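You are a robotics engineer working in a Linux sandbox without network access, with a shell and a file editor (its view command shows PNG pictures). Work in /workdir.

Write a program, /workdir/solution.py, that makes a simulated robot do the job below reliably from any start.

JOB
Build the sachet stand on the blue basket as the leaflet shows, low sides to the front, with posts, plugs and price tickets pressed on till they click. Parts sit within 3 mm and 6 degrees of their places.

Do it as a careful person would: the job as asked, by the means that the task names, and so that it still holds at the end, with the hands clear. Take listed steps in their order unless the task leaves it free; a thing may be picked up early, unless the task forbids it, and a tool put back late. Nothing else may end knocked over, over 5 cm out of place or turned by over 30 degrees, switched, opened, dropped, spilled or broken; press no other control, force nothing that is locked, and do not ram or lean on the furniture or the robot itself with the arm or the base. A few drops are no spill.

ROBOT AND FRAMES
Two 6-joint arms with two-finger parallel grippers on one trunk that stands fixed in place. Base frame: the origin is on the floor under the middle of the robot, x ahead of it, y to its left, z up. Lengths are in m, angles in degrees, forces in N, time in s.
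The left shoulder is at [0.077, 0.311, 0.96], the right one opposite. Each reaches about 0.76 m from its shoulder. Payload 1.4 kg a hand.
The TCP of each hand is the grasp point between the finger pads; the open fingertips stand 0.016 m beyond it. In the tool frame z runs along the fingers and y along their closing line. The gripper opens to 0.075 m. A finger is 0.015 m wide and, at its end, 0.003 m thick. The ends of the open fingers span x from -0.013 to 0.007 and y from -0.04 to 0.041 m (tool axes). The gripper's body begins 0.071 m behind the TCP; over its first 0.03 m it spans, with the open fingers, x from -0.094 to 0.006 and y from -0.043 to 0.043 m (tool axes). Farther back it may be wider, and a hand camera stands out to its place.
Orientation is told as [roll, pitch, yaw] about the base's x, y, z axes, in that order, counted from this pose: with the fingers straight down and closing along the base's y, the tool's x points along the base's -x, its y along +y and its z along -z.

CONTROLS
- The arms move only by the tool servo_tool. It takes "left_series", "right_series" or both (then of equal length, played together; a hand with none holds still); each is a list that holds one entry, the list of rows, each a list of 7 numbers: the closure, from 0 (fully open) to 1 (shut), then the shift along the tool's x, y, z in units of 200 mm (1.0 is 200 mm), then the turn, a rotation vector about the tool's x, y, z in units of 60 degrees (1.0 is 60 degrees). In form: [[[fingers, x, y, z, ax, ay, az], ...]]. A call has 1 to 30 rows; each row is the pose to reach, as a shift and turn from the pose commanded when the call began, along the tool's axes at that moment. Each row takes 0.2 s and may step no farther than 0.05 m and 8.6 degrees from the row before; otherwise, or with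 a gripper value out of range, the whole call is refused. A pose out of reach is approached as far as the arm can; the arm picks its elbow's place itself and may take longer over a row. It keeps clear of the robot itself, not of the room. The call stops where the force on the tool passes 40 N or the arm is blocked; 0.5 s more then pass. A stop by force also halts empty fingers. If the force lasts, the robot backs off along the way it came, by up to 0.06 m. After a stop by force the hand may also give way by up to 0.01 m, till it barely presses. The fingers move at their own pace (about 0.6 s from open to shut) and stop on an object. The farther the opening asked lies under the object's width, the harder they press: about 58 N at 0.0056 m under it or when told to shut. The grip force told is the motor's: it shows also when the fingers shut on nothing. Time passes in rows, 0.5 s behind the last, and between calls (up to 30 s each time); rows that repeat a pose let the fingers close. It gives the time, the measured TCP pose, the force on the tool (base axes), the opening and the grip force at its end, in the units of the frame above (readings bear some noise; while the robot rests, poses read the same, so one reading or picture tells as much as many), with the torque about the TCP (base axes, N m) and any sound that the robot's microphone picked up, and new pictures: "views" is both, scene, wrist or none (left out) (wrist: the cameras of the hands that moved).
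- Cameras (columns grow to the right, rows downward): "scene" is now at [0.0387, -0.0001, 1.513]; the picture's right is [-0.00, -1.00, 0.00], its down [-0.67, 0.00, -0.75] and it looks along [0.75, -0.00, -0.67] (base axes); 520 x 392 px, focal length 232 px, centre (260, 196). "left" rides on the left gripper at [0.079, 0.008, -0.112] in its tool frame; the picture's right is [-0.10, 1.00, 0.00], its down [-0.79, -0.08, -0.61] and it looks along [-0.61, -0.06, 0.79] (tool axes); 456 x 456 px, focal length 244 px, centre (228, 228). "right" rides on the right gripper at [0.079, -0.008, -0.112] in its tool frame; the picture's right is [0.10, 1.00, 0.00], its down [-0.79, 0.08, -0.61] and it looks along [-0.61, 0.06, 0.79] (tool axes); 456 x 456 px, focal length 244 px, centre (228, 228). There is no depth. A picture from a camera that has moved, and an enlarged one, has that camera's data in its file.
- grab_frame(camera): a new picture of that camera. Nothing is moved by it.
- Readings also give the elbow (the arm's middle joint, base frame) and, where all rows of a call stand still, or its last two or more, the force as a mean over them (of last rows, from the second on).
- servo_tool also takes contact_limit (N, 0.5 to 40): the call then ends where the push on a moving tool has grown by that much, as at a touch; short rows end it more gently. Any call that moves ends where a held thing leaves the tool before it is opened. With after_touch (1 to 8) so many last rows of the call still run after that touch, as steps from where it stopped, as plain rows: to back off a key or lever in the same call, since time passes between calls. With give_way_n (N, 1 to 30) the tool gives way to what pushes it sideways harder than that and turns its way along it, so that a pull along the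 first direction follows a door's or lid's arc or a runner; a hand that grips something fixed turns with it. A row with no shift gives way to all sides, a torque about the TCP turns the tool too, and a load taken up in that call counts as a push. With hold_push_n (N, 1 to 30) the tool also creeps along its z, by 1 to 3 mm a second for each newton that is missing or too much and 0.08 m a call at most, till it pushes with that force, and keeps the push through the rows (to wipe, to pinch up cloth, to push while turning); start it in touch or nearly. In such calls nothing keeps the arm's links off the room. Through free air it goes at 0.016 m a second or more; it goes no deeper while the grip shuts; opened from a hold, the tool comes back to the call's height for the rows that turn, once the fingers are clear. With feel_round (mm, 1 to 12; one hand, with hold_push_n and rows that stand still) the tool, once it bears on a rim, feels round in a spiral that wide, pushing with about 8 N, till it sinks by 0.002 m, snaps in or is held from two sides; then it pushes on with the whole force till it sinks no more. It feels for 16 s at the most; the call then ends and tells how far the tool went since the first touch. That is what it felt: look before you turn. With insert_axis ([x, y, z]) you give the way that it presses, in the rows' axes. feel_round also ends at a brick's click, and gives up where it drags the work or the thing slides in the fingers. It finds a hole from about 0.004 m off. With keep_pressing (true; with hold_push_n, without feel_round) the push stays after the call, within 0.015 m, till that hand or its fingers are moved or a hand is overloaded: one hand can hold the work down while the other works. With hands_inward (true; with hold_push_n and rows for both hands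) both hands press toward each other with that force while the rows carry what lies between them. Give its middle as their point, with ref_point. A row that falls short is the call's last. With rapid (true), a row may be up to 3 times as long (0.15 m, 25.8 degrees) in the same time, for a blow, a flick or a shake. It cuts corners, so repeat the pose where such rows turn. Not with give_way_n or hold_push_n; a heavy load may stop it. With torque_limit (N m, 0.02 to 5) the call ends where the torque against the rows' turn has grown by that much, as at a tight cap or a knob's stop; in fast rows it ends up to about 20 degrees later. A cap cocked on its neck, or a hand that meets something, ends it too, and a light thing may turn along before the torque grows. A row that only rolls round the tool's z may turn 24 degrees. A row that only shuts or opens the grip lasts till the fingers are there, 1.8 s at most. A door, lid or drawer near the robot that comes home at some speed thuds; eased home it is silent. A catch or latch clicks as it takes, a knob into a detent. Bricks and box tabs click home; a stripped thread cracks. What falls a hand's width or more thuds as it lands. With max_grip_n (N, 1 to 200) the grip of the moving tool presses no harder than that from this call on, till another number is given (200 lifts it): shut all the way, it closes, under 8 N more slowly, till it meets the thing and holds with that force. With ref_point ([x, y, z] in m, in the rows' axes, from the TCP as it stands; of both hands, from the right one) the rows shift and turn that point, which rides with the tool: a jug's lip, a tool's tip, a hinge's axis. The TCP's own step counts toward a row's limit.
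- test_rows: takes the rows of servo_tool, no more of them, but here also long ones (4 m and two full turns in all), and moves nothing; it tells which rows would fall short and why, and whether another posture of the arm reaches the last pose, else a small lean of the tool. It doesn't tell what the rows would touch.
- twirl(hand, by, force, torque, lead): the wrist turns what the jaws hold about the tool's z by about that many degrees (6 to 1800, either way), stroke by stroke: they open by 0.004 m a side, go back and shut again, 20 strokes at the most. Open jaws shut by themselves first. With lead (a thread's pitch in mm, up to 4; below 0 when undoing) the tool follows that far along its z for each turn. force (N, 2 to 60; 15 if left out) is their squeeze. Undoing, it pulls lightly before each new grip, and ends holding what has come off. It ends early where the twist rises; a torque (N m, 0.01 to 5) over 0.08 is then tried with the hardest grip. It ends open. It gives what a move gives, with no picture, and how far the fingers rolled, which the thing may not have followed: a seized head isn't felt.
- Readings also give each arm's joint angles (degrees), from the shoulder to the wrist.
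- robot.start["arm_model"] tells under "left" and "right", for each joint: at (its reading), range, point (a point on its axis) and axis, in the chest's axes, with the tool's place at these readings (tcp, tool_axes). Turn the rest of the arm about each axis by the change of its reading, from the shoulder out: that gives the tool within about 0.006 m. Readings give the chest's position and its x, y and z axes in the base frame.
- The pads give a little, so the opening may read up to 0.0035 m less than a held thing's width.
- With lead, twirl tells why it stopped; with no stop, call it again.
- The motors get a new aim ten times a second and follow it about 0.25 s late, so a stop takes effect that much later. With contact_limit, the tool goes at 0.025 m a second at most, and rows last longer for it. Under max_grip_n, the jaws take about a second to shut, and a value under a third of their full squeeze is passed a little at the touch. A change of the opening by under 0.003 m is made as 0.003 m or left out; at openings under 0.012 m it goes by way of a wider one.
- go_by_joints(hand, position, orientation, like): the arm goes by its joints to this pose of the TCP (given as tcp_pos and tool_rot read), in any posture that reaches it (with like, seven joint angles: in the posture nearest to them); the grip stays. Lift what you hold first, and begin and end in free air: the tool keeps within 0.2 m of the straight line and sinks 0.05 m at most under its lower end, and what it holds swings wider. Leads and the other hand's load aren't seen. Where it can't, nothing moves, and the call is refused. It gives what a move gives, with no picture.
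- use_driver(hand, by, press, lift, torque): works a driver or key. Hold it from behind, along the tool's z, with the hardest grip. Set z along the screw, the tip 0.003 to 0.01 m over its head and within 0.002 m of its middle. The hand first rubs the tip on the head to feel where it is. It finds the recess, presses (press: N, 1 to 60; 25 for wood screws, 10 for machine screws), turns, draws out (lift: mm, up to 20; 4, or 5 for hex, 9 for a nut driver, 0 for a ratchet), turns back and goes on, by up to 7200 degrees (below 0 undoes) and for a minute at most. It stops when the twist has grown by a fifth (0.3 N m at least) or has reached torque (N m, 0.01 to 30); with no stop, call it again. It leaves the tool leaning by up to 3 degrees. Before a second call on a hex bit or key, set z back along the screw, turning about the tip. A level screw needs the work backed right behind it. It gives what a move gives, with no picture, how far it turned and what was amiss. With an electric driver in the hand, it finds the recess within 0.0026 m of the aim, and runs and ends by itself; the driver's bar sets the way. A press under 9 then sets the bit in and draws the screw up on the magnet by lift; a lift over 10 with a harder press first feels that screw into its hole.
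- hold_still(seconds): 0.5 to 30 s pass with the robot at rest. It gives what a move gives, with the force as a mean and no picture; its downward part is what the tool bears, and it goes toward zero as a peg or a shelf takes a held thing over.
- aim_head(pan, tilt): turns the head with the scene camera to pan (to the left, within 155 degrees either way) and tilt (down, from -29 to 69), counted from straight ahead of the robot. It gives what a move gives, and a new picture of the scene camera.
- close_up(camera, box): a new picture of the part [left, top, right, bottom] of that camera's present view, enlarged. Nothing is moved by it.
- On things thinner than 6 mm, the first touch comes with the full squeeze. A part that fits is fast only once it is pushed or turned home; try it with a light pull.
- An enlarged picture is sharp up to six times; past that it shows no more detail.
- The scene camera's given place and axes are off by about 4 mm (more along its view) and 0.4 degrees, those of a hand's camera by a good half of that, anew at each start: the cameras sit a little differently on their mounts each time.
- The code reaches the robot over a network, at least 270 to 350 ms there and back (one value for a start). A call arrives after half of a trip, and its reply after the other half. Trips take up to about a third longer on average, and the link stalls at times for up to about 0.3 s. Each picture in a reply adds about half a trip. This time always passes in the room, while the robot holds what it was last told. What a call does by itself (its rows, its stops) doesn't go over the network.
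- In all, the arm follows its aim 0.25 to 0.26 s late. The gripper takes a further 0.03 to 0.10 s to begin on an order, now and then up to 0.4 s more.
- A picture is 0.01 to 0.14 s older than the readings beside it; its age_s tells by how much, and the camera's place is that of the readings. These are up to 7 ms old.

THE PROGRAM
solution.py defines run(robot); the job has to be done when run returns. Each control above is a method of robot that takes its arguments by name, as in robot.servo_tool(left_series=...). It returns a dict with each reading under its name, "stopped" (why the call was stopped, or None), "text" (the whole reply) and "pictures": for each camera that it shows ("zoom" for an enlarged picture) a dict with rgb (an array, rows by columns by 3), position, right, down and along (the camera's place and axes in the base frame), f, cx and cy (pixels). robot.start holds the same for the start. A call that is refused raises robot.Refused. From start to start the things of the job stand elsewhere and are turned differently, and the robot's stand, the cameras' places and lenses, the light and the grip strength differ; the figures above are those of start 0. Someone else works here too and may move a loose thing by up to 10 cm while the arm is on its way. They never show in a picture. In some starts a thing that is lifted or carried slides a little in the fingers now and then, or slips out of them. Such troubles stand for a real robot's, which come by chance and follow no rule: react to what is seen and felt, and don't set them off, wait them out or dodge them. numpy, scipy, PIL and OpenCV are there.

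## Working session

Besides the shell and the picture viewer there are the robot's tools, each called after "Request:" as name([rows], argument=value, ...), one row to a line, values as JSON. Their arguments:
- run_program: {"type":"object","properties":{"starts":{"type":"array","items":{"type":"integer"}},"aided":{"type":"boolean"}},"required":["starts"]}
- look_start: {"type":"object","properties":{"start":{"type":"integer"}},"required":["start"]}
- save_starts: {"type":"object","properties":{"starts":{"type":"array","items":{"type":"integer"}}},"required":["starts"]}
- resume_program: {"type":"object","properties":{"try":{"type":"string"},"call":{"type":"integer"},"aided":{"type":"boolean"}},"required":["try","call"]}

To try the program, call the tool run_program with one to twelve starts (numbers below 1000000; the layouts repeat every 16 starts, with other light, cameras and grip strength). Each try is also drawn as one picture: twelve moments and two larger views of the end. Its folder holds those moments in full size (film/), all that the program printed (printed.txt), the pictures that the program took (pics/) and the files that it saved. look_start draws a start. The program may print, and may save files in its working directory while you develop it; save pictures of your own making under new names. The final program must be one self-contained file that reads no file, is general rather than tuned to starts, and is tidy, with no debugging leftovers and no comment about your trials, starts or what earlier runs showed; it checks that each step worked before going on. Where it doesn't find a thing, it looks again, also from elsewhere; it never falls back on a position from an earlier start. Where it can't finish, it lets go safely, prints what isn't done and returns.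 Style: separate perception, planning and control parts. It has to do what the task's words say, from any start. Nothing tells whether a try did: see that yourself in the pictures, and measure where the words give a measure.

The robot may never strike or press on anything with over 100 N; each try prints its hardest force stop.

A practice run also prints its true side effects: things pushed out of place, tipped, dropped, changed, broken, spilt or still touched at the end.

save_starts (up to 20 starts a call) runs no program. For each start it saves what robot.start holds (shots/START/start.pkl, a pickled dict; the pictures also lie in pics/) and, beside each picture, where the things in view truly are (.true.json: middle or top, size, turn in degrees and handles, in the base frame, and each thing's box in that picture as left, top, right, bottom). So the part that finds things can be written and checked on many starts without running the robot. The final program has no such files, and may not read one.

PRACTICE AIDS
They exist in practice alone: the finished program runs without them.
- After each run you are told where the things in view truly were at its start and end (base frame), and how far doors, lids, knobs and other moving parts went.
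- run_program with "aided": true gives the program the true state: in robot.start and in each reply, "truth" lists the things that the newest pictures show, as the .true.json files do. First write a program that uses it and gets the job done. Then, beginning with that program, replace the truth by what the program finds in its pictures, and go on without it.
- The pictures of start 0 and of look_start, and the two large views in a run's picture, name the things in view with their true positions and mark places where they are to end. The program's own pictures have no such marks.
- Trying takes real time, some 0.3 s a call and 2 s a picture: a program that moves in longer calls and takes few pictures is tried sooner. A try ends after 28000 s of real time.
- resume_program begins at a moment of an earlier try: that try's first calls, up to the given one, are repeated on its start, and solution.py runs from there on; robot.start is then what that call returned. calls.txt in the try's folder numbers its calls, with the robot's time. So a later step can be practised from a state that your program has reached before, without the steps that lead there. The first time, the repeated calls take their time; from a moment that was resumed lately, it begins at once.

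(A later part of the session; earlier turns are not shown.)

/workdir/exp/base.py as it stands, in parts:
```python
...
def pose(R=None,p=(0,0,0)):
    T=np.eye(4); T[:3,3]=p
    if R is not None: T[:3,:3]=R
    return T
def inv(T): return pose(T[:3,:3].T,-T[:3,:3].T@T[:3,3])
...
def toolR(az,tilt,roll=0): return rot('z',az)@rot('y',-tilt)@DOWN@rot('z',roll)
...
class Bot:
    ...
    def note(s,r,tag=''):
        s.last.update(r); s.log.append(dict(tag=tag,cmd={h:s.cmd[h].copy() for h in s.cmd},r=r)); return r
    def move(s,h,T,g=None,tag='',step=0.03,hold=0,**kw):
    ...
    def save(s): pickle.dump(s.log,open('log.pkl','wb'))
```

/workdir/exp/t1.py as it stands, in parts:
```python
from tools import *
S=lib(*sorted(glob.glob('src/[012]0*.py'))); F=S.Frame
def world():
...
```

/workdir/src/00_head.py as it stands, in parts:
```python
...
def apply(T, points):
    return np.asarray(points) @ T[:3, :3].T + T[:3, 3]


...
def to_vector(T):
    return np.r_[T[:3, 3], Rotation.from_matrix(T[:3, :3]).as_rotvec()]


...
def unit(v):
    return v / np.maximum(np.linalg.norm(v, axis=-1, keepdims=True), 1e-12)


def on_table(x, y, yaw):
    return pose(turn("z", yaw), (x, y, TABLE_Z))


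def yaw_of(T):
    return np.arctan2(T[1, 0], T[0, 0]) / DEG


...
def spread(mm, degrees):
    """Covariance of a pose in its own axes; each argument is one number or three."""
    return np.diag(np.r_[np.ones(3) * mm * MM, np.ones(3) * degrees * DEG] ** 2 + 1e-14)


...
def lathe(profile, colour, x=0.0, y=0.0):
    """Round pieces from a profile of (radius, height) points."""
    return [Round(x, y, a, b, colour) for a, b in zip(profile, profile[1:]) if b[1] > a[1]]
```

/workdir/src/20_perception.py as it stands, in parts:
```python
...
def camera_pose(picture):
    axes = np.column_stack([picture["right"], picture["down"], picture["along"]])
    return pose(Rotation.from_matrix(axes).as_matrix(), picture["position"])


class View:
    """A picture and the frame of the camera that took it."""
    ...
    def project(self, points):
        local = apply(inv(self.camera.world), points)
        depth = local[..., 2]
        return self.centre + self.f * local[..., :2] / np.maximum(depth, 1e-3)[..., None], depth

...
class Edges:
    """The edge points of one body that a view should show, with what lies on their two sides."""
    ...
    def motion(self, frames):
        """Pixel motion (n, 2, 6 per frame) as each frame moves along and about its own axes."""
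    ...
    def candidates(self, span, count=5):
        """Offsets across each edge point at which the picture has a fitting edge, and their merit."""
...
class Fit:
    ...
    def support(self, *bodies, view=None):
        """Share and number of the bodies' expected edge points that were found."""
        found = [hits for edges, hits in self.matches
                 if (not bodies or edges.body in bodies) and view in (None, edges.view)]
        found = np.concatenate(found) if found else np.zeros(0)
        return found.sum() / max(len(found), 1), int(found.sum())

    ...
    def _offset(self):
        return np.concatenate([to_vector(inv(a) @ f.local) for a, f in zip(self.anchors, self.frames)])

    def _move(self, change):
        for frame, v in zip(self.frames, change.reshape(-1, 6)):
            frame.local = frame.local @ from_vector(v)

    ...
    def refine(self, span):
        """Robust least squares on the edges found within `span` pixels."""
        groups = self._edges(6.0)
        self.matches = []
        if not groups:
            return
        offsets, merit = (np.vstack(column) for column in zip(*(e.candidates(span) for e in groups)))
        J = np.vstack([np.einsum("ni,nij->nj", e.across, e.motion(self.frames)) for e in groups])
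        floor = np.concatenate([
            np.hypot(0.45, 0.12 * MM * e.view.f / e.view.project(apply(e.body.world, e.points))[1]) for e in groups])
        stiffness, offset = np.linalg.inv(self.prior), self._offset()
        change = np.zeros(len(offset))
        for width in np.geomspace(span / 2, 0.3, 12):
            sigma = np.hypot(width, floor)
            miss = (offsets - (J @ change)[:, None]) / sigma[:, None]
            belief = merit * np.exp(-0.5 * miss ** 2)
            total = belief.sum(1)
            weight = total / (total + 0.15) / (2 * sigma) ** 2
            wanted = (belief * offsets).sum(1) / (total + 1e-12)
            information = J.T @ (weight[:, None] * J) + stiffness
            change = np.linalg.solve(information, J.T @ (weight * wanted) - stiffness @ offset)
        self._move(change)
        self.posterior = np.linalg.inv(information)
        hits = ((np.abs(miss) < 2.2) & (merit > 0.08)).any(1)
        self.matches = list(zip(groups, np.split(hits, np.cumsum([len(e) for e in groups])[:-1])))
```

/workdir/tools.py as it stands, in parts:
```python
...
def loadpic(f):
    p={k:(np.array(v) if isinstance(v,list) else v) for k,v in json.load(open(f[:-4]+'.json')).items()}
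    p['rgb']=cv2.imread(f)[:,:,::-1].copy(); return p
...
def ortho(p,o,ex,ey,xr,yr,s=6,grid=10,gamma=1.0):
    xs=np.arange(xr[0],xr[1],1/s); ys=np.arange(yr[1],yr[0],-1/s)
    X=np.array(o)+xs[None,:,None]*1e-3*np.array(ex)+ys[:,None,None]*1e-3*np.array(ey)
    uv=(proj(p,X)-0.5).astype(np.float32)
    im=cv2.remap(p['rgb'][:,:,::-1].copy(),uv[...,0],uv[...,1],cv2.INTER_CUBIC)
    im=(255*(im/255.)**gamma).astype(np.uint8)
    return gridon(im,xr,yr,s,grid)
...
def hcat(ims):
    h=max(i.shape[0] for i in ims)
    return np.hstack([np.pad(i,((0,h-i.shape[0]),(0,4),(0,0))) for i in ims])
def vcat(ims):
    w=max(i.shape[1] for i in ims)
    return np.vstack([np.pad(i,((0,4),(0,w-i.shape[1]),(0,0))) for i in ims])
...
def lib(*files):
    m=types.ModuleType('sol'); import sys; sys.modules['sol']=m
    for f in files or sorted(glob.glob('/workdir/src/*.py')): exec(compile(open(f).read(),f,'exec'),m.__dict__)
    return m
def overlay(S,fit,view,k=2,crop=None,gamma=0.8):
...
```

View /workdir/pics/m.png

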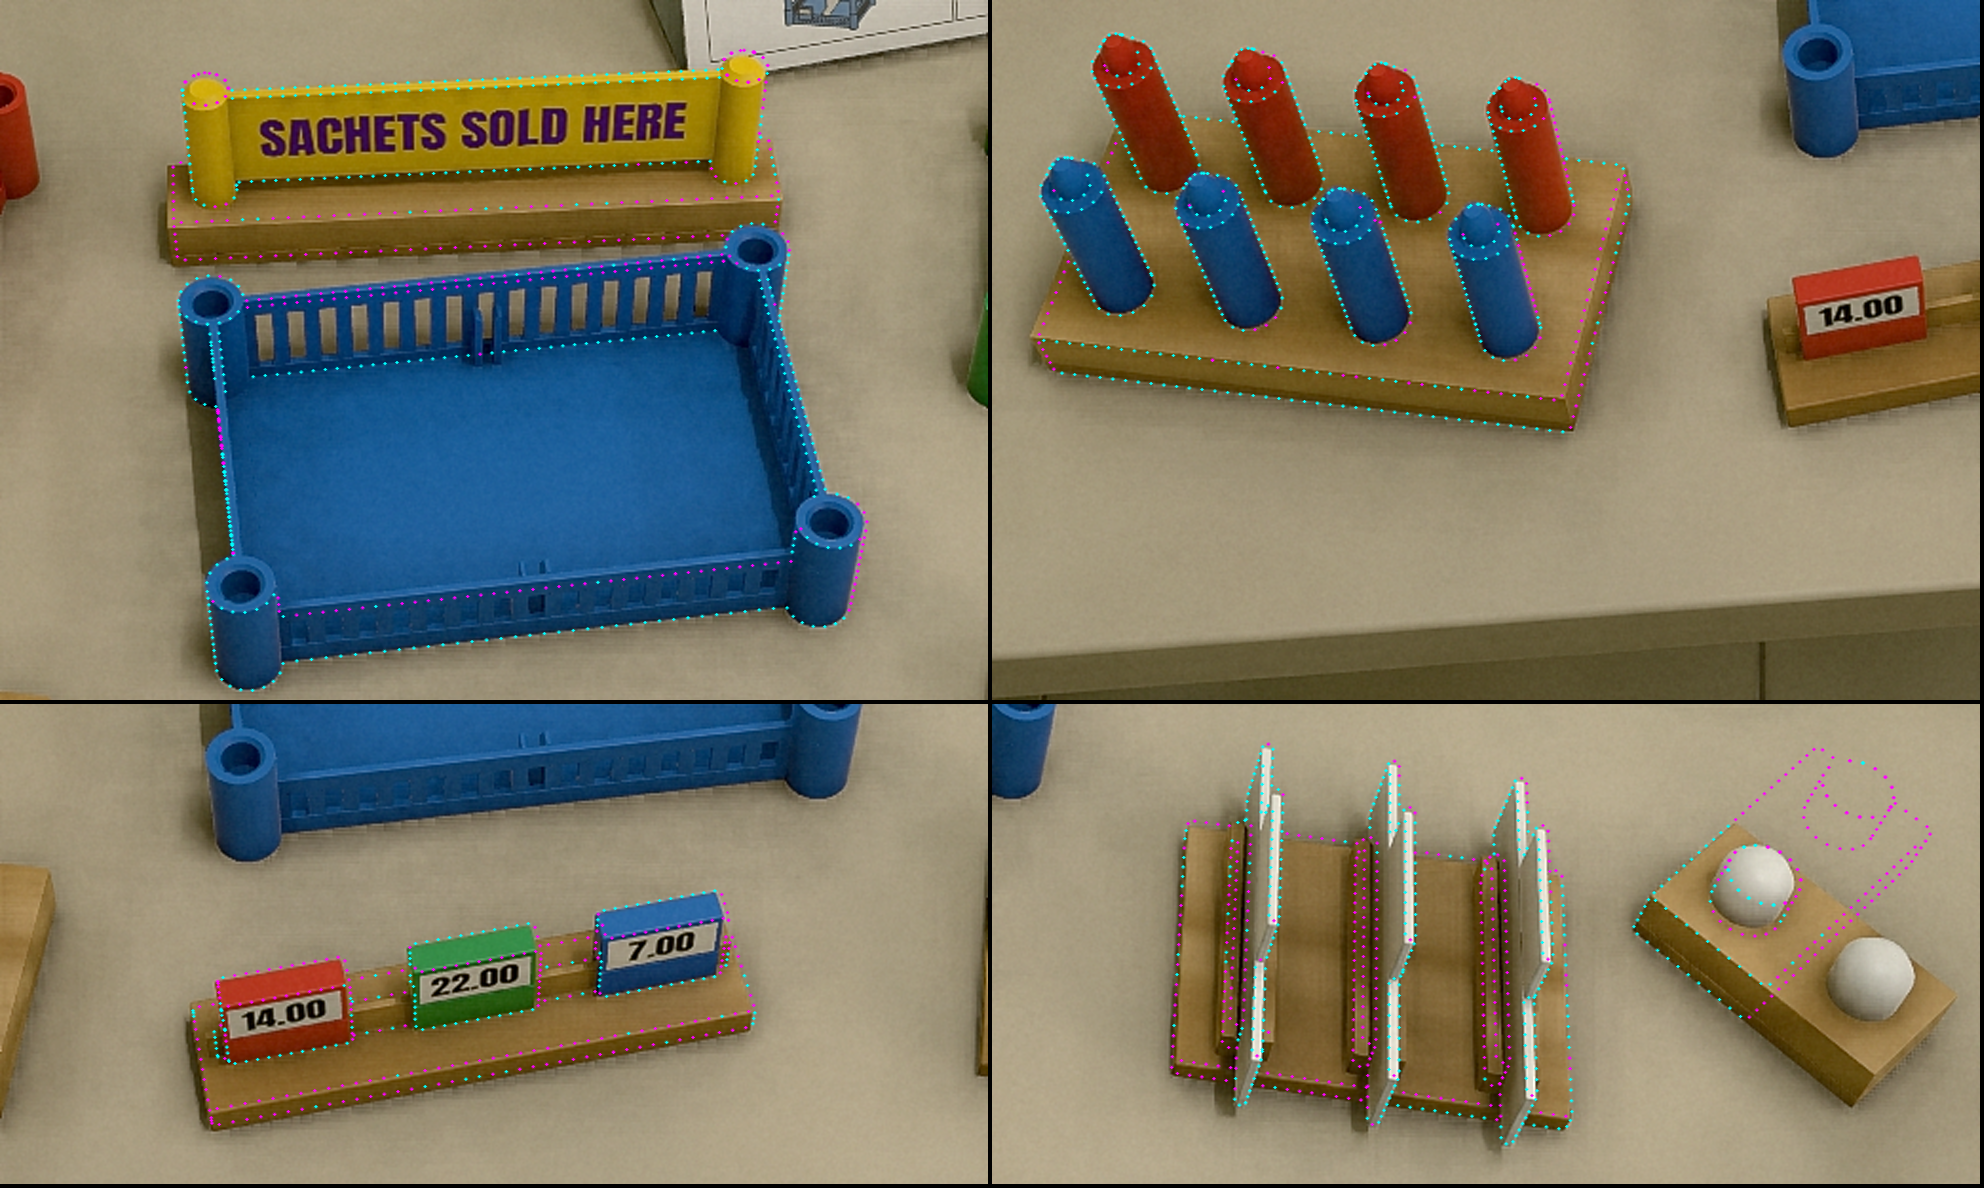

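```bash
cd /workdir; cat > exp/e2.py <<'E'
def run(robot):
    b=Bot(robot)
    import builtins,io,contextlib
    def z(cam,box,tag): b.note(robot.close_up(camera=cam,box=box),tag)
    def at(h,az,tilt,p,tag,box=[114,40,342,268]):
        b.move(h,pose(toolR(az,tilt),p),tag=tag,views='wrist',hold=2)
        if box: z(h,box,tag)
    try:
        b.note(robot.aim_head(pan=-5,tilt=52),'scene')
        for bx in ([130,100,390,296],[150,130,280,228],[250,130,380,228],[150,180,280,278],[255,180,385,278],[228,155,293,204],[215,150,305,220]): z('scene',bx,'scene')
        at('right',0,45,(0.45,-0.36,1.0),'w',None)
        for g in (0,0.5,1,0):
            b.move('right',b.cmd['right'],g=g,tag='fing',views='wrist',hold=4)
            z('right',[114,140,342,368],'fing')
        at('right',0,20,(0.46,-0.41,0.83),'plug')
        at('right',50,45,(0.45,-0.42,0.83),'plug')
        at('right',-10,30,(0.47,-0.27,0.84),'div')
        at('right',60,30,(0.47,-0.27,0.84),'div')
        at('right',10,30,(0.47,-0.09,0.83),'tick')
        at('right',80,40,(0.47,-0.09,0.84),'tick')
        at('right',20,40,(0.56,-0.16,0.83),'blue')
        at('right',3,40,(0.57,-0.07,0.83),'blue')
        at('right',60,50,(0.58,-0.07,0.84),'blue')
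        at('right',15,55,(0.67,-0.16,0.85),'blue')
        T=b.cmd['right'].copy()
        for ax in range(3):
            for d in (2,4,6,8,6,4,2,0):
                U=T.copy(); U[ax,3]+=d*1e-3
                b.move('right',U,tag='step',views='wrist')
        at('right',25,65,(0.73,-0.17,0.88),'head')
        at('right',0,45,(0.62,-0.30,0.87),'green')
        at('right',0,10,(0.40,-0.30,0.95),'w',None)
        at('left',0,20,(0.44,0.25,0.95),'w',None)
        at('left',-12,40,(0.48,0.18,0.87),'post')
        at('left',-70,45,(0.49,0.22,0.87),'post')
        at('left',-10,55,(0.68,0.25,0.90),'red')
        at('left',-30,55,(0.66,0.06,0.90),'blue')
        at('left',-20,35,(0.55,0.02,0.86),'blue')
        at('left',-30,20,(0.40,0.15,1.0),'w',None)
        b.move('left',pose(toolR(-90,52),(0.36,0.22,1.14)),tag='show',g=0)
        for az,g in((0,0),(90,0),(90,1),(0,1)):
            b.move('right',pose(toolR(az,0),(0.36,-0.16,1.0)),tag='show',g=g,hold=4)
            z('left',[138,60,318,240],'show')
        print('\n'*300)
    finally: b.save()
E
cat exp/base.py exp/e2.py > solution.py; sed -i "s/print('\\\\n'\*300)/print(' '*2500)/" solution.py
```

```text
(no output)
```

Request:
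run_program(starts=[11])

```text
start 11: the program ran to its end; ended at 134 s after 87 calls; force stops 0; side effects: none; picture: runs/005_start11/film.png
truly, at the start (base frame, m): blue basket middle [0.609, -0.071, 0.762], turned -87.0 degrees; basket divider middle [0.476, -0.232, 0.774], turned -104.0 degrees; red basket middle [0.736, 0.209, 0.762], turned -104.0 degrees; basket divider middle [0.466, -0.27, 0.774], turned -104.0 degrees; green basket middle [0.678, -0.356, 0.762], turned -104.0 degrees; basket divider middle [0.457, -0.309, 0.774], turned -104.0 degrees; header sign middle [0.736, -0.07, 0.781], turned -91.0 degrees; blue price ticket middle [0.474, -0.104, 0.769], turned -83.0 degrees; blue post middle [0.488, 0.234, 0.788], turned -102.0 degrees; blue post middle [0.48, 0.195, 0.788], turned -102.0 degrees; blue post middle [0.472, 0.156, 0.788], turned -102.0 degrees; blue post middle [0.464, 0.117, 0.788], turned -102.0 degrees; red price ticket middle [0.459, 0.011, 0.769], turned -83.0 degrees; red post middle [0.531, 0.225, 0.788], turned -102.0 degrees; red post middle [0.523, 0.186, 0.788], turned -102.0 degrees; red post middle [0.515, 0.147, 0.788], turned -102.0 degrees
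truly, at the end (base frame, m): blue basket middle [0.609, -0.071, 0.762], turned -87.0 degrees; basket divider middle [0.476, -0.232, 0.774], turned -104.0 degrees; red basket middle [0.736, 0.209, 0.762], turned -104.0 degrees; basket divider middle [0.466, -0.27, 0.774], turned -104.0 degrees; green basket middle [0.678, -0.356, 0.762], turned -104.0 degrees; basket divider middle [0.457, -0.309, 0.774], turned -104.0 degrees; header sign middle [0.736, -0.07, 0.781], turned -91.0 degrees; blue price ticket middle [0.474, -0.104, 0.769], turned -83.0 degrees; blue post middle [0.488, 0.234, 0.788], turned -102.0 degrees; blue post middle [0.48, 0.195, 0.788], turned -102.0 degrees; blue post middle [0.472, 0.156, 0.788], turned -102.0 degrees; blue post middle [0.464, 0.117, 0.788], turned -102.0 degrees; red price ticket middle [0.459, 0.011, 0.769], turned -83.0 degrees; red post middle [0.531, 0.225, 0.788], turned -102.0 degrees; red post middle [0.523, 0.186, 0.788], turned -102.0 degrees; red post middle [0.515, 0.147, 0.788], turned -102.0 degrees
```

```bash
cd /workdir; grep step runs/005_start11/printed.txt | cut -c 12-; cat > exp/t3.py <<'E'
from t1 import *
import base
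W=world(); 
L=pickle.load(open('runs/005_start11/log.pkl','rb'))
W['gr'].local=S.on_table(.458,-.405,-54)
out=[];D=[]
cam=None
for i,l in enumerate(L):
    r=l['r']
    for c,p in r.get('pictures',{}).items():
        if l['tag'] in('fing','show','w'): continue
        if c!='zoom':
            cam=F('cam',local=S.camera_pose(p)); cam.given=cam.local.copy(); cam.r=r; cam.c=c
        v=S.View(p,cam,1.0)
        if c in('left','right') or (l['tag']=='scene' and i==1):
            t=time.time()
            f=S.Fit([v],W.values(),W.values(),{cam:S.spread(8,2.5 if c!='zoom' else .5)}).run()
            f=S.Fit([v],W.values(),W.values(),{cam:S.spread(3,1)}).run()
            if l['tag']!='step': print(i,l['tag'],c,np.round((cam.local-cam.given)[:3,3]*1e3,1),np.round(S.to_vector(cam.local@S.inv(cam.given))[3:]*57.3,1),'%.2f %d'%f.support(),'%.1fs'%(time.time()-t))
            if l['tag']!='step': out.append(overlay(S,f,v,0.85))
        D.append((i,l['tag'],c,cam.local.copy()))
pickle.dump(D,open('exp/d5.pkl','wb'))
cv2.imwrite('pics/m.png',vcat([hcat(out[k:k+5]) for k in range(0,len(out),5)]))
E
./py exp/t3.py
```

```text
err mm [-1.4  2.   5. ] deg [-0.5 -0.7  0.9] F [-7.2, -0.9, 1.6] 
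err mm [-0.7  2.   5.6] deg [-0.5 -0.9  0.9] F [-9.4, -0.6, 0.5] 
err mm [0.2 2.4 5.9] deg [-0.4 -1.1  0.9] F [-4.5, 0.1, 0.1] 
err mm [0.1 2.7 6.4] deg [-0.4 -1.1  0.9] F [-8.3, -1.3, 0.9] 
err mm [2.2 2.8 6.7] deg [-0.4 -1.1  0.9] F [-2.7, -1.2, 1.1] 
err mm [3.2 2.  4.6] deg [-0.5 -0.9  0.9] F [1.7, 1.8, 0.1] 
err mm [ 1.2  1.6 -1.6] deg [-0.6 -0.1  0.9] F [3.1, 0.4, -0.4] 
err mm [ 0.3  1.1 -6.1] deg [-0.8  0.4  0.9] F [2.0, 0.4, -0.6] 
err mm [ 0.2 -0.5 -6.2] deg [-0.7  0.4  0.8] F [5.2, 0.9, -1.1] 
err mm [-0.2 -1.7 -6.4] deg [-0.7  0.4  0.8] F [3.0, 0.0, -0.8] 
err mm [-0.3 -3.1 -6.4] deg [-0.7  0.4  0.7] F [6.2, 1.5, -0.9] 
err mm [-0.8 -4.4 -6.4] deg [-0.8  0.4  0.4] F [1.6, 0.2, -1.0] 
err mm [-0.6 -2.7 -6.2] deg [-0.7  0.4  0.5] F [4.4, -0.4, -1.9] 
err mm [-0.2 -1.2 -6.5] deg [-0.7  0.4  0.5] F [1.6, 0.6, 0.0] 
err mm [ 0.3 -0.4 -6.3] deg [-0.7  0.4  0.4] F [2.4, -0.3, -1.1] 
err mm [ 0.2  0.2 -7. ] deg [-0.7  0.4  0.3] F [4.0, 1.6, -1.3] 
err mm [ 0.2  0.2 -8.9] deg [-0.7  0.4  0.3] F [5.1, 1.2, -0.8] 
err mm [  0.2   0.2 -10.8] deg [-0.7  0.4  0.3] F [4.4, 1.3, -0.5] 
err mm [  0.    0.2 -12.7] deg [-0.7  0.5  0.3] F [4.8, 1.2, -2.0] 
err mm [ -0.7   0.3 -14.6] deg [-0.8  0.7  0.3] F [3.7, -0.3, -2.0] 
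err mm [ -0.7   0.3 -12.8] deg [-0.8  0.7  0.3] F [3.9, 1.9, -0.8] 
err mm [ -0.7   0.2 -11.4] deg [-0.8  0.7  0.3] F [2.2, 0.1, -1.4] 
err mm [-0.5  0.3 -9.2] deg [-0.8  0.7  0.3] F [5.0, 1.6, -0.6] 
err mm [-0.2  0.4 -7. ] deg [-0.8  0.6  0.3] F [4.3, 1.4, -0.4] 
1 scene zoom [ 1.5  1.7 -5.3] [-0.8  0.5  0.1] 0.87 951 2.0s
17 plug right [ 2.2 -5.4  9.2] [0.4 3.  2.9] 0.50 338 1.5s
19 plug right [ 6.4  1.8 -0.8] [0.4 0.8 1.9] 0.49 324 2.0s
21 div right [-0.6 -2.3  3.8] [-1.3  2.5  1.6] 0.53 440 1.6s
23 div right [ 5.  -0.   2.4] [-0.6  1.3  2. ] 0.49 447 1.9s
25 tick right [ 2.9 -7.1  3.6] [-2.1  1.9  1.8] 0.54 411 1.7s
27 tick right [ 5.6 -3.4  1.8] [-1.1  0.9  1.7] 0.58 327 1.7s
29 blue right [ 0.1 -3.   2.7] [-2.   2.   1.8] 0.48 271 1.5s
31 blue right [ 0.6 -6.2  1.5] [-2.5  2.2  1.4] 0.48 254 1.3s
33 blue right [ 1.5 -3.7 -0.8] [-1.6  0.8  1. ] 0.66 391 1.5s
35 blue right [ 0.  -3.1 -4.4] [-2.4  1.1  1.5] 0.53 215 1.2s
61 head right [-6.6 -2.1 -8.6] [-2.7 -1.5  0.1] 0.57 106 1.1s
63 green right [-3.1 -3.2 -6.9] [-1.   1.2  2.1] 0.62 217 1.1s
67 post left [-1.4  3.4  0.1] [-0.5 -0.7 -0.3] 0.74 508 1.5s
69 post left [-0.7  0.6  0.3] [-0.7 -1.5 -0.1] 0.65 430 1.8s
71 red left [ 4.   6.7 -1.7] [-0.7 -0.6 -1. ] 0.68 104 1.1s
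73 blue left [ -5.5   3.6 -10. ] [-0.  -3.9 -0.5] 0.65 212 1.1s
75 blue left [-0.9  2.5 -1.7] [-0.3 -0.3 -0.2] 0.51 290 1.4s
```

View /workdir/pics/m.png

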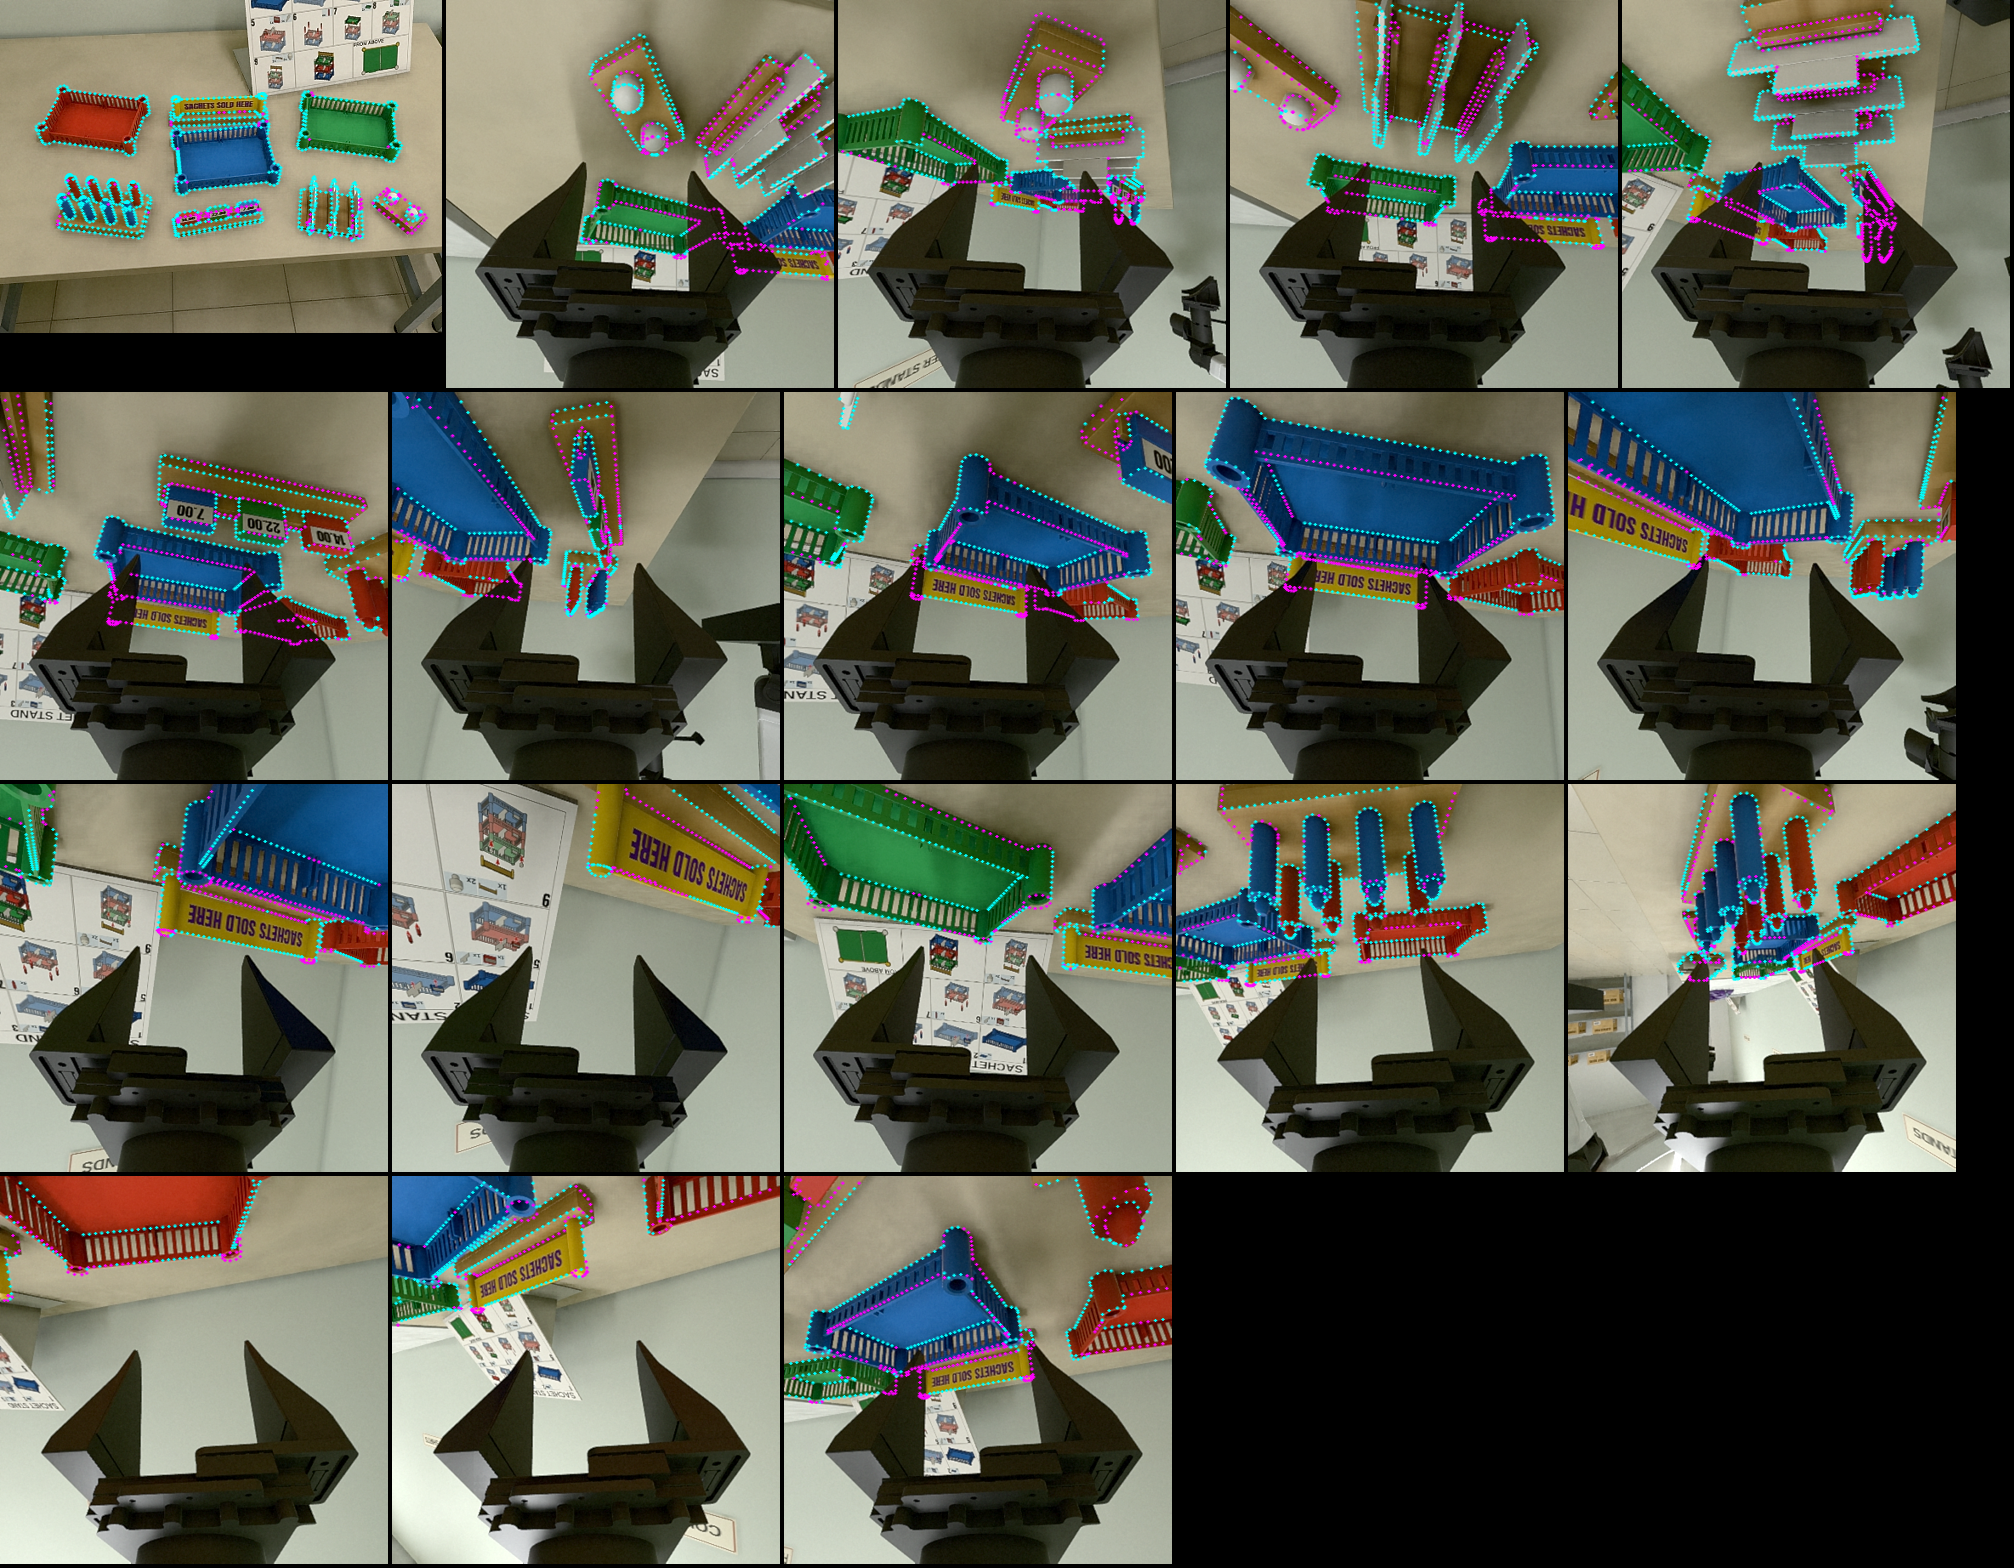

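```bash
cd /workdir
./py - <<'E'
from tools import *
L=pickle.load(open('runs/005_start11/log.pkl','rb'))
ims=[]
def G(p,g=0.55):
    im=(255*(p['rgb'][:,:,::-1]/255.)**g).astype(np.uint8); return im
f=[G(l['r']['pictures']['zoom']) for l in L if l['tag']=='fing' and 'zoom' in l['r']['pictures']]
s=[G(l['r']['pictures']['zoom']) for l in L if l['tag']=='show' and 'zoom' in l['r'].get('pictures',{})]
print([l['r'].get('right_grip_width') for l in L if l['tag']=='fing'])
o=[G(L[i]['r']['pictures']['zoom'],0.8) for i in (20,32,70,36,64)]
cv2.imwrite('pics/m.png',vcat([hcat(f[:3]+o[:1]),hcat(s),hcat(o[1:])]))
E
```

```text
[0.075, None, 0.0379, None, 0.0, None, 0.0748, None]
```

View /workdir/pics/m.png

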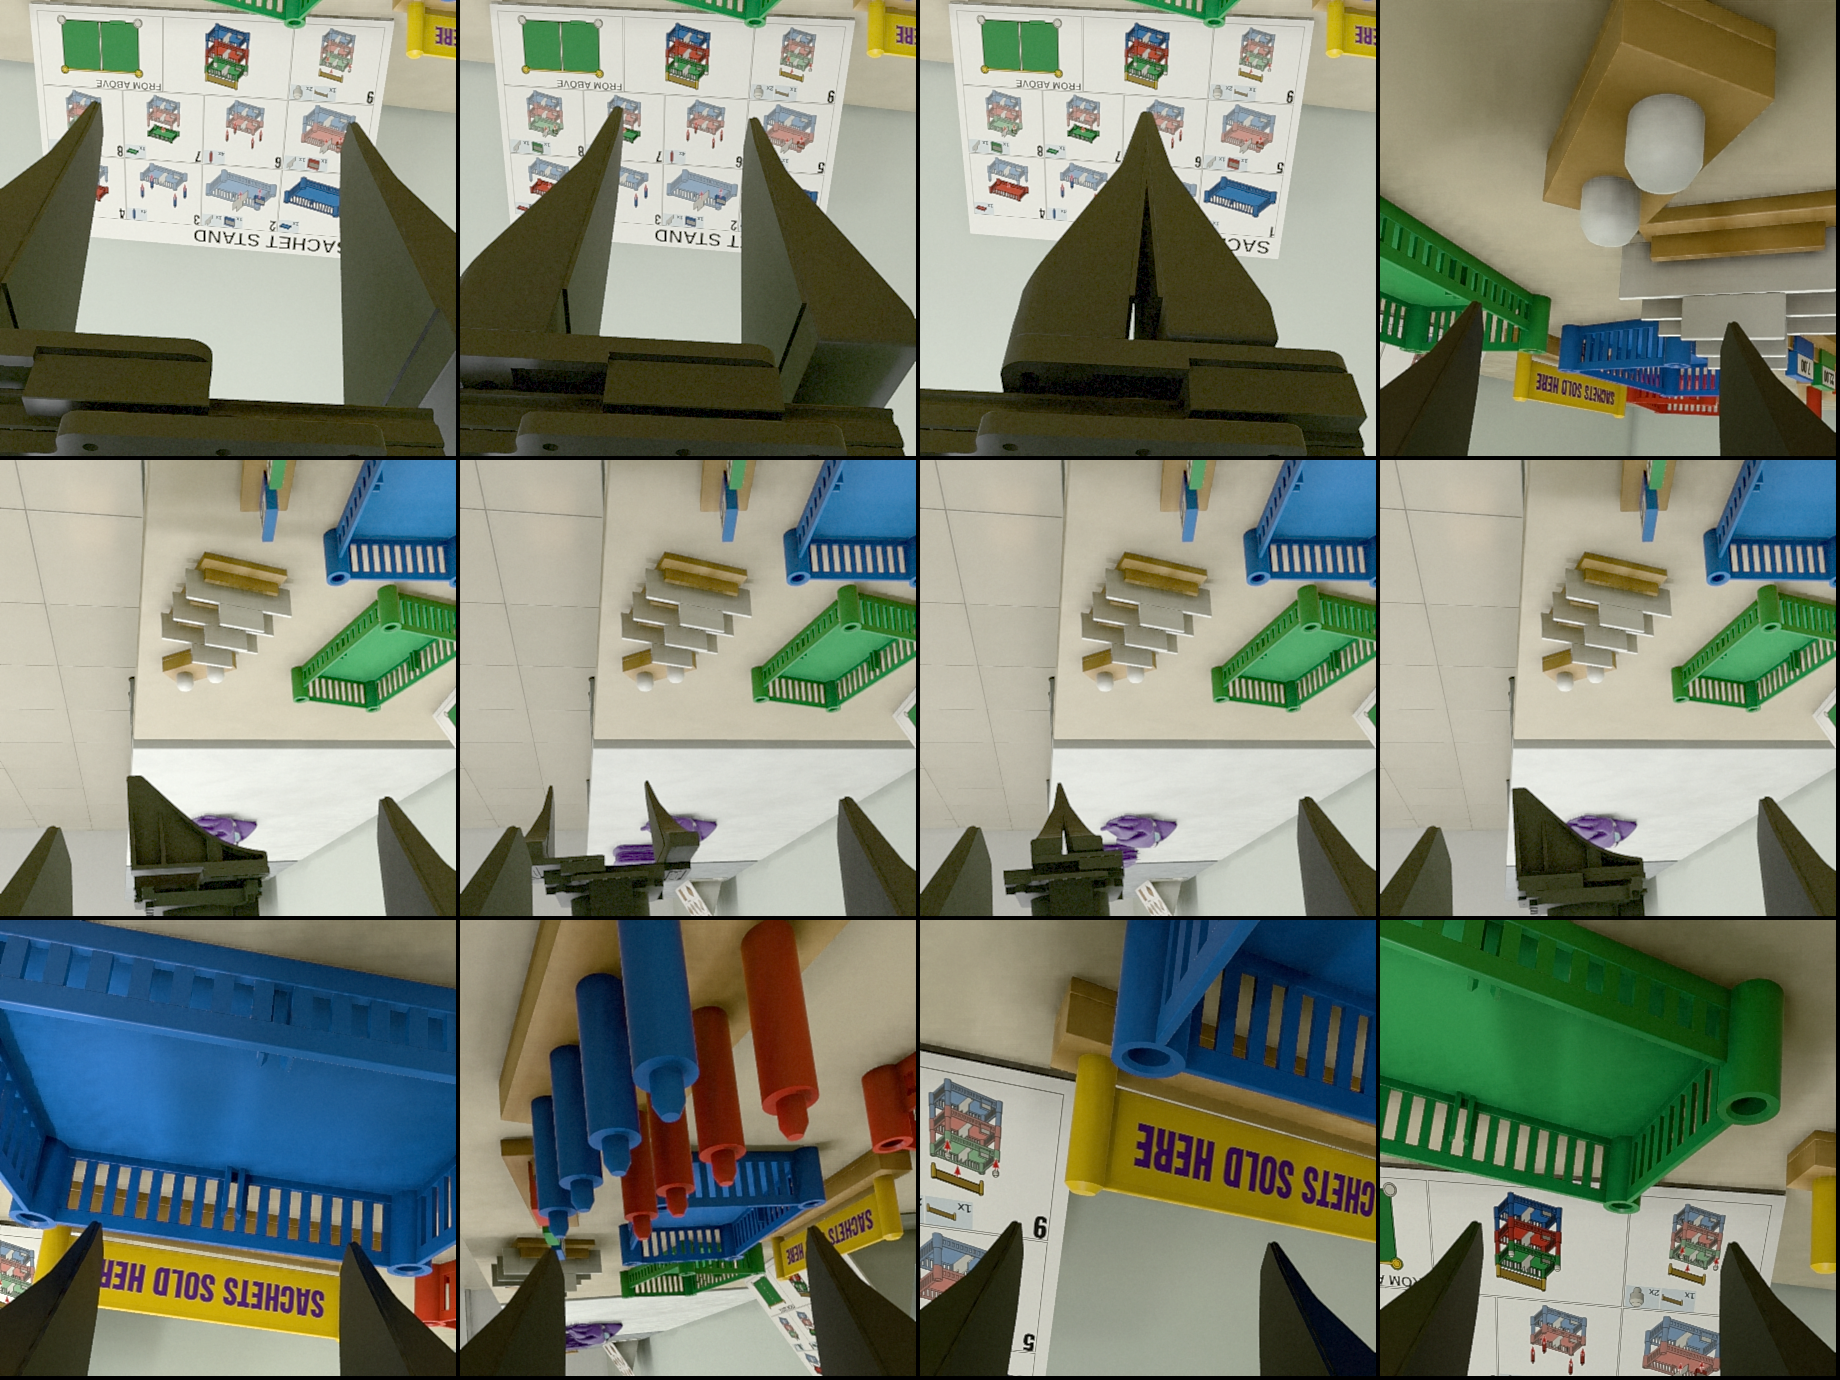

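```bash
cd /workdir; cat > exp/ba.py <<'E'
from tools import *
S=lib(*sorted(glob.glob('src/[012]0*.py'))); F=S.Frame; box,lathe=S.box,S.lathe
def locate(solids,pts):
    """linear weights: point = f(solids)"""
    best=np.full(len(pts),1e9); info=np.zeros((len(pts),6))
    for k,s in enumerate(solids):
        if not s.traced: continue
        if isinstance(s,S.Round):
            (c0,r0),(c1,r1)=s.rings; t=np.clip((pts[:,2]-c0[2])/(c1[2]-c0[2]),0,1); u=S.unit(pts[:,:2]-c0[:2])
            q=c0+t[:,None]*(c1-c0)+np.c_[u,0*t]*(r0+t*(r1-r0))[:,None]; d=np.linalg.norm(q-pts,axis=1); m=d<best-1e-9
            best[m]=d[m]; info[m]=np.c_[0*t+k,0*t,0*t,t,u][m]
        else:
            for i,j in s.edges:
                a,b=s.corners[i],s.corners[j]; t=np.clip((pts-a)@(b-a)/((b-a)@(b-a)),0,1); d=np.linalg.norm(a+t[:,None]*(b-a)-pts,axis=1); m=d<best-1e-9
                best[m]=d[m]; info[m]=np.c_[0*t+k,0*t+i,0*t+j,t,0*t,0*t][m]
    return info
def rebuild(solids,info):
    out=np.zeros((len(info),3))
    for k in np.unique(info[:,0]).astype(int):
        m=info[:,0]==k; s=solids[k]; t=info[m,3:4]
        if isinstance(s,S.Round):
            (c0,r0),(c1,r1)=s.rings; out[m]=c0+t*(c1-c0)+np.c_[info[m,4:6],0*t]*(r0+t*(r1-r0))
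        else: out[m]=s.corners[info[m,1].astype(int)]*(1-t)+t*s.corners[info[m,2].astype(int)]
    return out
def adjust(P,makers,jobs,loose,spans=(8,5,3,2.5),psig=1.5):
    """makers: body->fn(P); jobs: (view,bodies,scene)"""
    names=list(P); P0=dict(P); fit=S.Fit([],[],[],loose)
    for span in spans:
        cache={}
        for b,mk in makers.items():
            b.solids=mk(P); used=set()
            class D(dict):
                def __getitem__(s,k): used.add(k); return P[k]
            mk(D()); cache[b]={n:mk({**P,n:P[n]+0.01}) for n in used}
        Js=[];O=[];M=[];FL=[];G=[]
        for v,bodies,scene in jobs:
            for b in bodies:
                e=S.Edges(v,b,scene)
                if not len(e): continue
                o,m=e.candidates(span); Jp=np.zeros((len(e),len(names)))
                if b in cache:
                    info=locate(b.solids,e.points); u0=v.project(S.apply(b.world,rebuild(b.solids,info)))[0]
                    for n,sol in cache[b].items(): Jp[:,names.index(n)]=((v.project(S.apply(b.world,rebuild(sol,info)))[0]-u0)*e.across).sum(1)/0.01
                Js.append(np.c_[np.einsum('ni,nij->nj',e.across,e.motion(fit.frames)),Jp]);O.append(o);M.append(m);G.append(e)
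        J=np.vstack(Js);O=np.vstack(O);M=np.vstack(M)
        from scipy.linalg import block_diag
        K=block_diag(np.linalg.inv(fit.prior),np.eye(len(names))/psig**2); off=np.r_[fit._offset(),[P[n]-P0[n] for n in names]]; ch=0*off
        for w in np.geomspace(span/2,.3,10):
            sg=np.hypot(w,.5); miss=(O-(J@ch)[:,None])/sg; be=M*np.exp(-.5*miss**2); t=be.sum(1); we=t/(t+.15)/(2*sg)**2; wa=(be*O).sum(1)/(t+1e-12)
            I=J.T@(we[:,None]*J)+K; ch=np.linalg.solve(I,J.T@(we*wa)-K@off)
        fit._move(ch[:-len(names)])
        for n,c in zip(names,ch[-len(names):]): P[n]+=c
        hits=((abs(miss)<2.2)&(M>.08)).any(1); print(span,len(J),hits.mean(),np.sqrt(np.average((wa-J@ch)**2,weights=we)))
    sd=np.sqrt(np.diag(np.linalg.inv(I)))[-len(names):]
    print(' '.join('%s=%.1f%s'%(n,P[n],'?' if s>.4 else '') for n,s in zip(names,sd)))
    for b,mk in makers.items(): b.solids=mk(P)
    fit.matches=list(zip(G,np.split(hits,np.cumsum([len(e) for e in G])[:-1])))
    return fit
E
cat > exp/t4.py <<'E'
from ba import *
import t1; t1.S=S; t1.F=F
W=t1.world(); W['gr'].local=S.on_table(.458,-.405,-54)
L=pickle.load(open('runs/005_start11/log.pkl','rb')); D=pickle.load(open('exp/d5.pkl','rb'))
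P=dict(bw=1.5,bfl=3,bback=42,bside=42,bfront=30,br=11,btop=44,pr=9,ptop=70,pp=4.5,pp2=77,pp3=2.5,pt=81,gr=11,g1=26,g2r=8,g2=32,g3r=3,g3=34,tx=5,ty=19,tt=34,ts=18,tg=2,dx=57.5,dh=30,dtx=24,dt=52,dy=1.5,hr=8,h1=62,h2=64,h2r=5,hx=2,hb=16,ht=60,prx=42,pry=80,prz=20,trx=18,try_=85,trz=10,tfy=80,tfz=30,drx=45,dry=60,drz=8,dlx=38,dly=8,dlz=22,grx=22,gry=45,grz=20,hrx=16,hry=111,hrz=20)
def sym(a): return (-a,a)
def basket(P,c):
    w=P['bw']; s=[box(sym(60+w),sym(95+w),(0,P['bfl']),c)]
    for xs,ys,top in(((60-w,60+w),sym(85),P['bback']),((-60-w,-60+w),sym(85),P['bfront']),(sym(50),(95-w,95+w),P['bside']),(sym(50),(-95-w,-95+w),P['bside'])):
        s+=[box(xs,ys,(P['bfl'],8),c),box(xs,ys,(8,top-6),c,False),box(xs,ys,(top-6,top),c)]
    for x,y in S.CORNERS.values(): s+=lathe([(P['br'],0),(P['br'],P['btop'])],c,x,y)
    return s
MK={'p':lambda P,c:lathe([(P['pr'],12),(P['pr'],P['ptop']),(P['pp'],P['ptop']),(P['pp'],P['pp2']),(P['pp3'],P['pt'])],c),
'g':lambda P,c:lathe([(P['gr'],12),(P['gr'],P['g1']),(P['g2r'],P['g2']),(P['g3r'],P['g3'])],c),
't':lambda P,c:[box(sym(P['tx']),sym(P['ty']),(P['ts'],P['tt']),c),box((-P['tx'],-P['tg']),sym(P['ty']),(0,P['ts']),c),box((P['tg'],P['tx']),sym(P['ty']),(0,P['ts']),c)],
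'd':lambda P,c:[box(sym(P['dx']),sym(P['dy']),(0,P['dh']),c),box(sym(P['dtx']),sym(P['dy']),(P['dh'],P['dt']),c)],
'h':lambda P,c:sum([lathe([(P['hr'],12),(P['hr'],P['h1']),(P['h2r'],P['h2'])],c,0,y) for y in(-95,95)],[])+[box(sym(P['hx']),sym(88),(P['hb'],P['ht']),c)],
'pr':lambda P,c:[box(sym(P['prx']),sym(P['pry']),(0,P['prz']),c)],
'gr':lambda P,c:[box(sym(P['grx']),sym(P['gry']),(0,P['grz']),c)],
'hr':lambda P,c:[box(sym(P['hrx']),sym(P['hry']),(0,P['hrz']),c)],
'tr':lambda P,c:[box(sym(P['trx']),sym(P['try_']),(0,P['trz']),c),box(sym(1.5),sym(P['tfy']),(P['trz'],P['tfz']),c)],
'dr':lambda P,c:[box(sym(P['drx']),sym(P['dry']),(0,P['drz']),c)]+[box(sym(P['dlx']),(y+s*2,y+s*P['dly']),(P['drz'],P['dlz']),c) for y in(-40,0,40) for s in(-1,1)],
'blue':basket,'red':basket,'green':basket}
makers={b:(lambda P,b=b,c=b.solids[0].colour:MK[b.name](P,c)) for b in W.values()}
loose={b:S.spread([.5,.5,0],[0,0,.4]) for b in W.values() if b.parent is None}; loose[W['gr']]=S.spread([5,5,0],[0,0,5])
for b in W.values():
    if b.parent: loose[b]=S.spread([.7,1,0],0)
jobs=[];cams={}
for i,tag,c,T in D:
    if i in(0,7): continue
    if tag=='step' or c=='left' and i in(71,73) or i in(72,74): continue
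    if c!='zoom' or i==1: cam=F('cam',local=T); loose[cam]=S.spread(5,1.5); cams[i]=cam
    jobs.append((S.View(L[i]['r']['pictures'][c],cam,1.0),list(W.values()),list(W.values()))); jobs[-1][0].i=i
f=adjust(P,makers,jobs,loose,(8,6,4,3,2.5))
print({k:tuple(float(x) for x in np.round(b.local[:2,3]*1e3,1)) for k,b in W.items()}, S.yaw_of(W['gr'].local))
pickle.dump(({k:b.local for k,b in W.items()},{i:c.local for i,c in cams.items()}),open('exp/w11.pkl','wb'))
out=[overlay(S,f,j[0],1.05) for j in jobs if j[0].i in(20,24,26,28,34,36,62,70)]
cv2.imwrite('pics/m.png',vcat([hcat(out[:4]),hcat(out[4:])]))
E
time ./py exp/t4.py
```

```text
8 24852 0.7840817640431353 0.31458662257715686
6 23886 0.8142845181277736 0.2926648237026963
4 23813 0.8136312098433629 0.2921777794206537
3 23797 0.813463882001933 0.29177612484696214
2.5 23798 0.8136398016640054 0.2915558919434058
bw=1.4 bfl=3.8 bback=43.5 bside=43.6 bfront=29.4 br=10.9 btop=43.7 pr=8.9 ptop=68.6 pp=4.6 pp2=76.6 pp3=2.6 pt=80.5 gr=11.0 g1=25.9 g2r=8.0 g2=30.9 g3r=2.7? g3=33.2? tx=4.7 ty=18.8 tt=33.4 ts=18.0? tg=1.9 dx=57.5 dh=29.5 dtx=23.8 dt=51.3 dy=1.5 hr=7.9 h1=62.4 h2=64.4 h2r=5.8 hx=1.7 hb=20.7 ht=61.5 prx=42.0 pry=82.1 prz=20.7 trx=19.9 try_=85.0 trz=11.2 tfy=81.8 tfz=28.7 drx=44.9 dry=60.0 drz=7.3 dlx=40.0 dly=7.8 dlz=19.2 grx=21.9 gry=42.0 grz=20.4 hrx=16.1 hry=112.0 hrz=20.5
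{'blue': (609.5, -71.5), 'red': (736.0, 209.2), 'green': (677.6, -355.9), 'hr': (736.2, -69.6), 'h': (0.5, 0.0), 'dr': (465.8, -270.4), 'd-40': (-0.0, -40.1), 'd0': (-0.1, -0.1), 'd40': (-0.1, 40.0), 'tr': (466.4, -46.7), 'tblue': (-0.1, -58.1), 'tgreen': (-0.0, -0.1), 'tred': (-0.0, 58.1), 'pr': (497.6, 171.4), 'pblue-60': (-22.1, -60.0), 'pblue-20': (-22.1, -20.0), 'pblue20': (-22.0, 20.0), 'pblue60': (-22.0, 60.0), 'pred-60': (22.0, -60.1), 'pred-20': (22.0, -20.0), 'pred20': (22.0, 19.9), 'pred60': (22.0, 60.0), 'gr': (455.5, -402.3), 'g-25': (-0.0, -22.0), 'g25': (-0.0, 22.0)} -54.678416212341986
real	0m51.000s
user	0m49.666s
sys	0m1.243s
```

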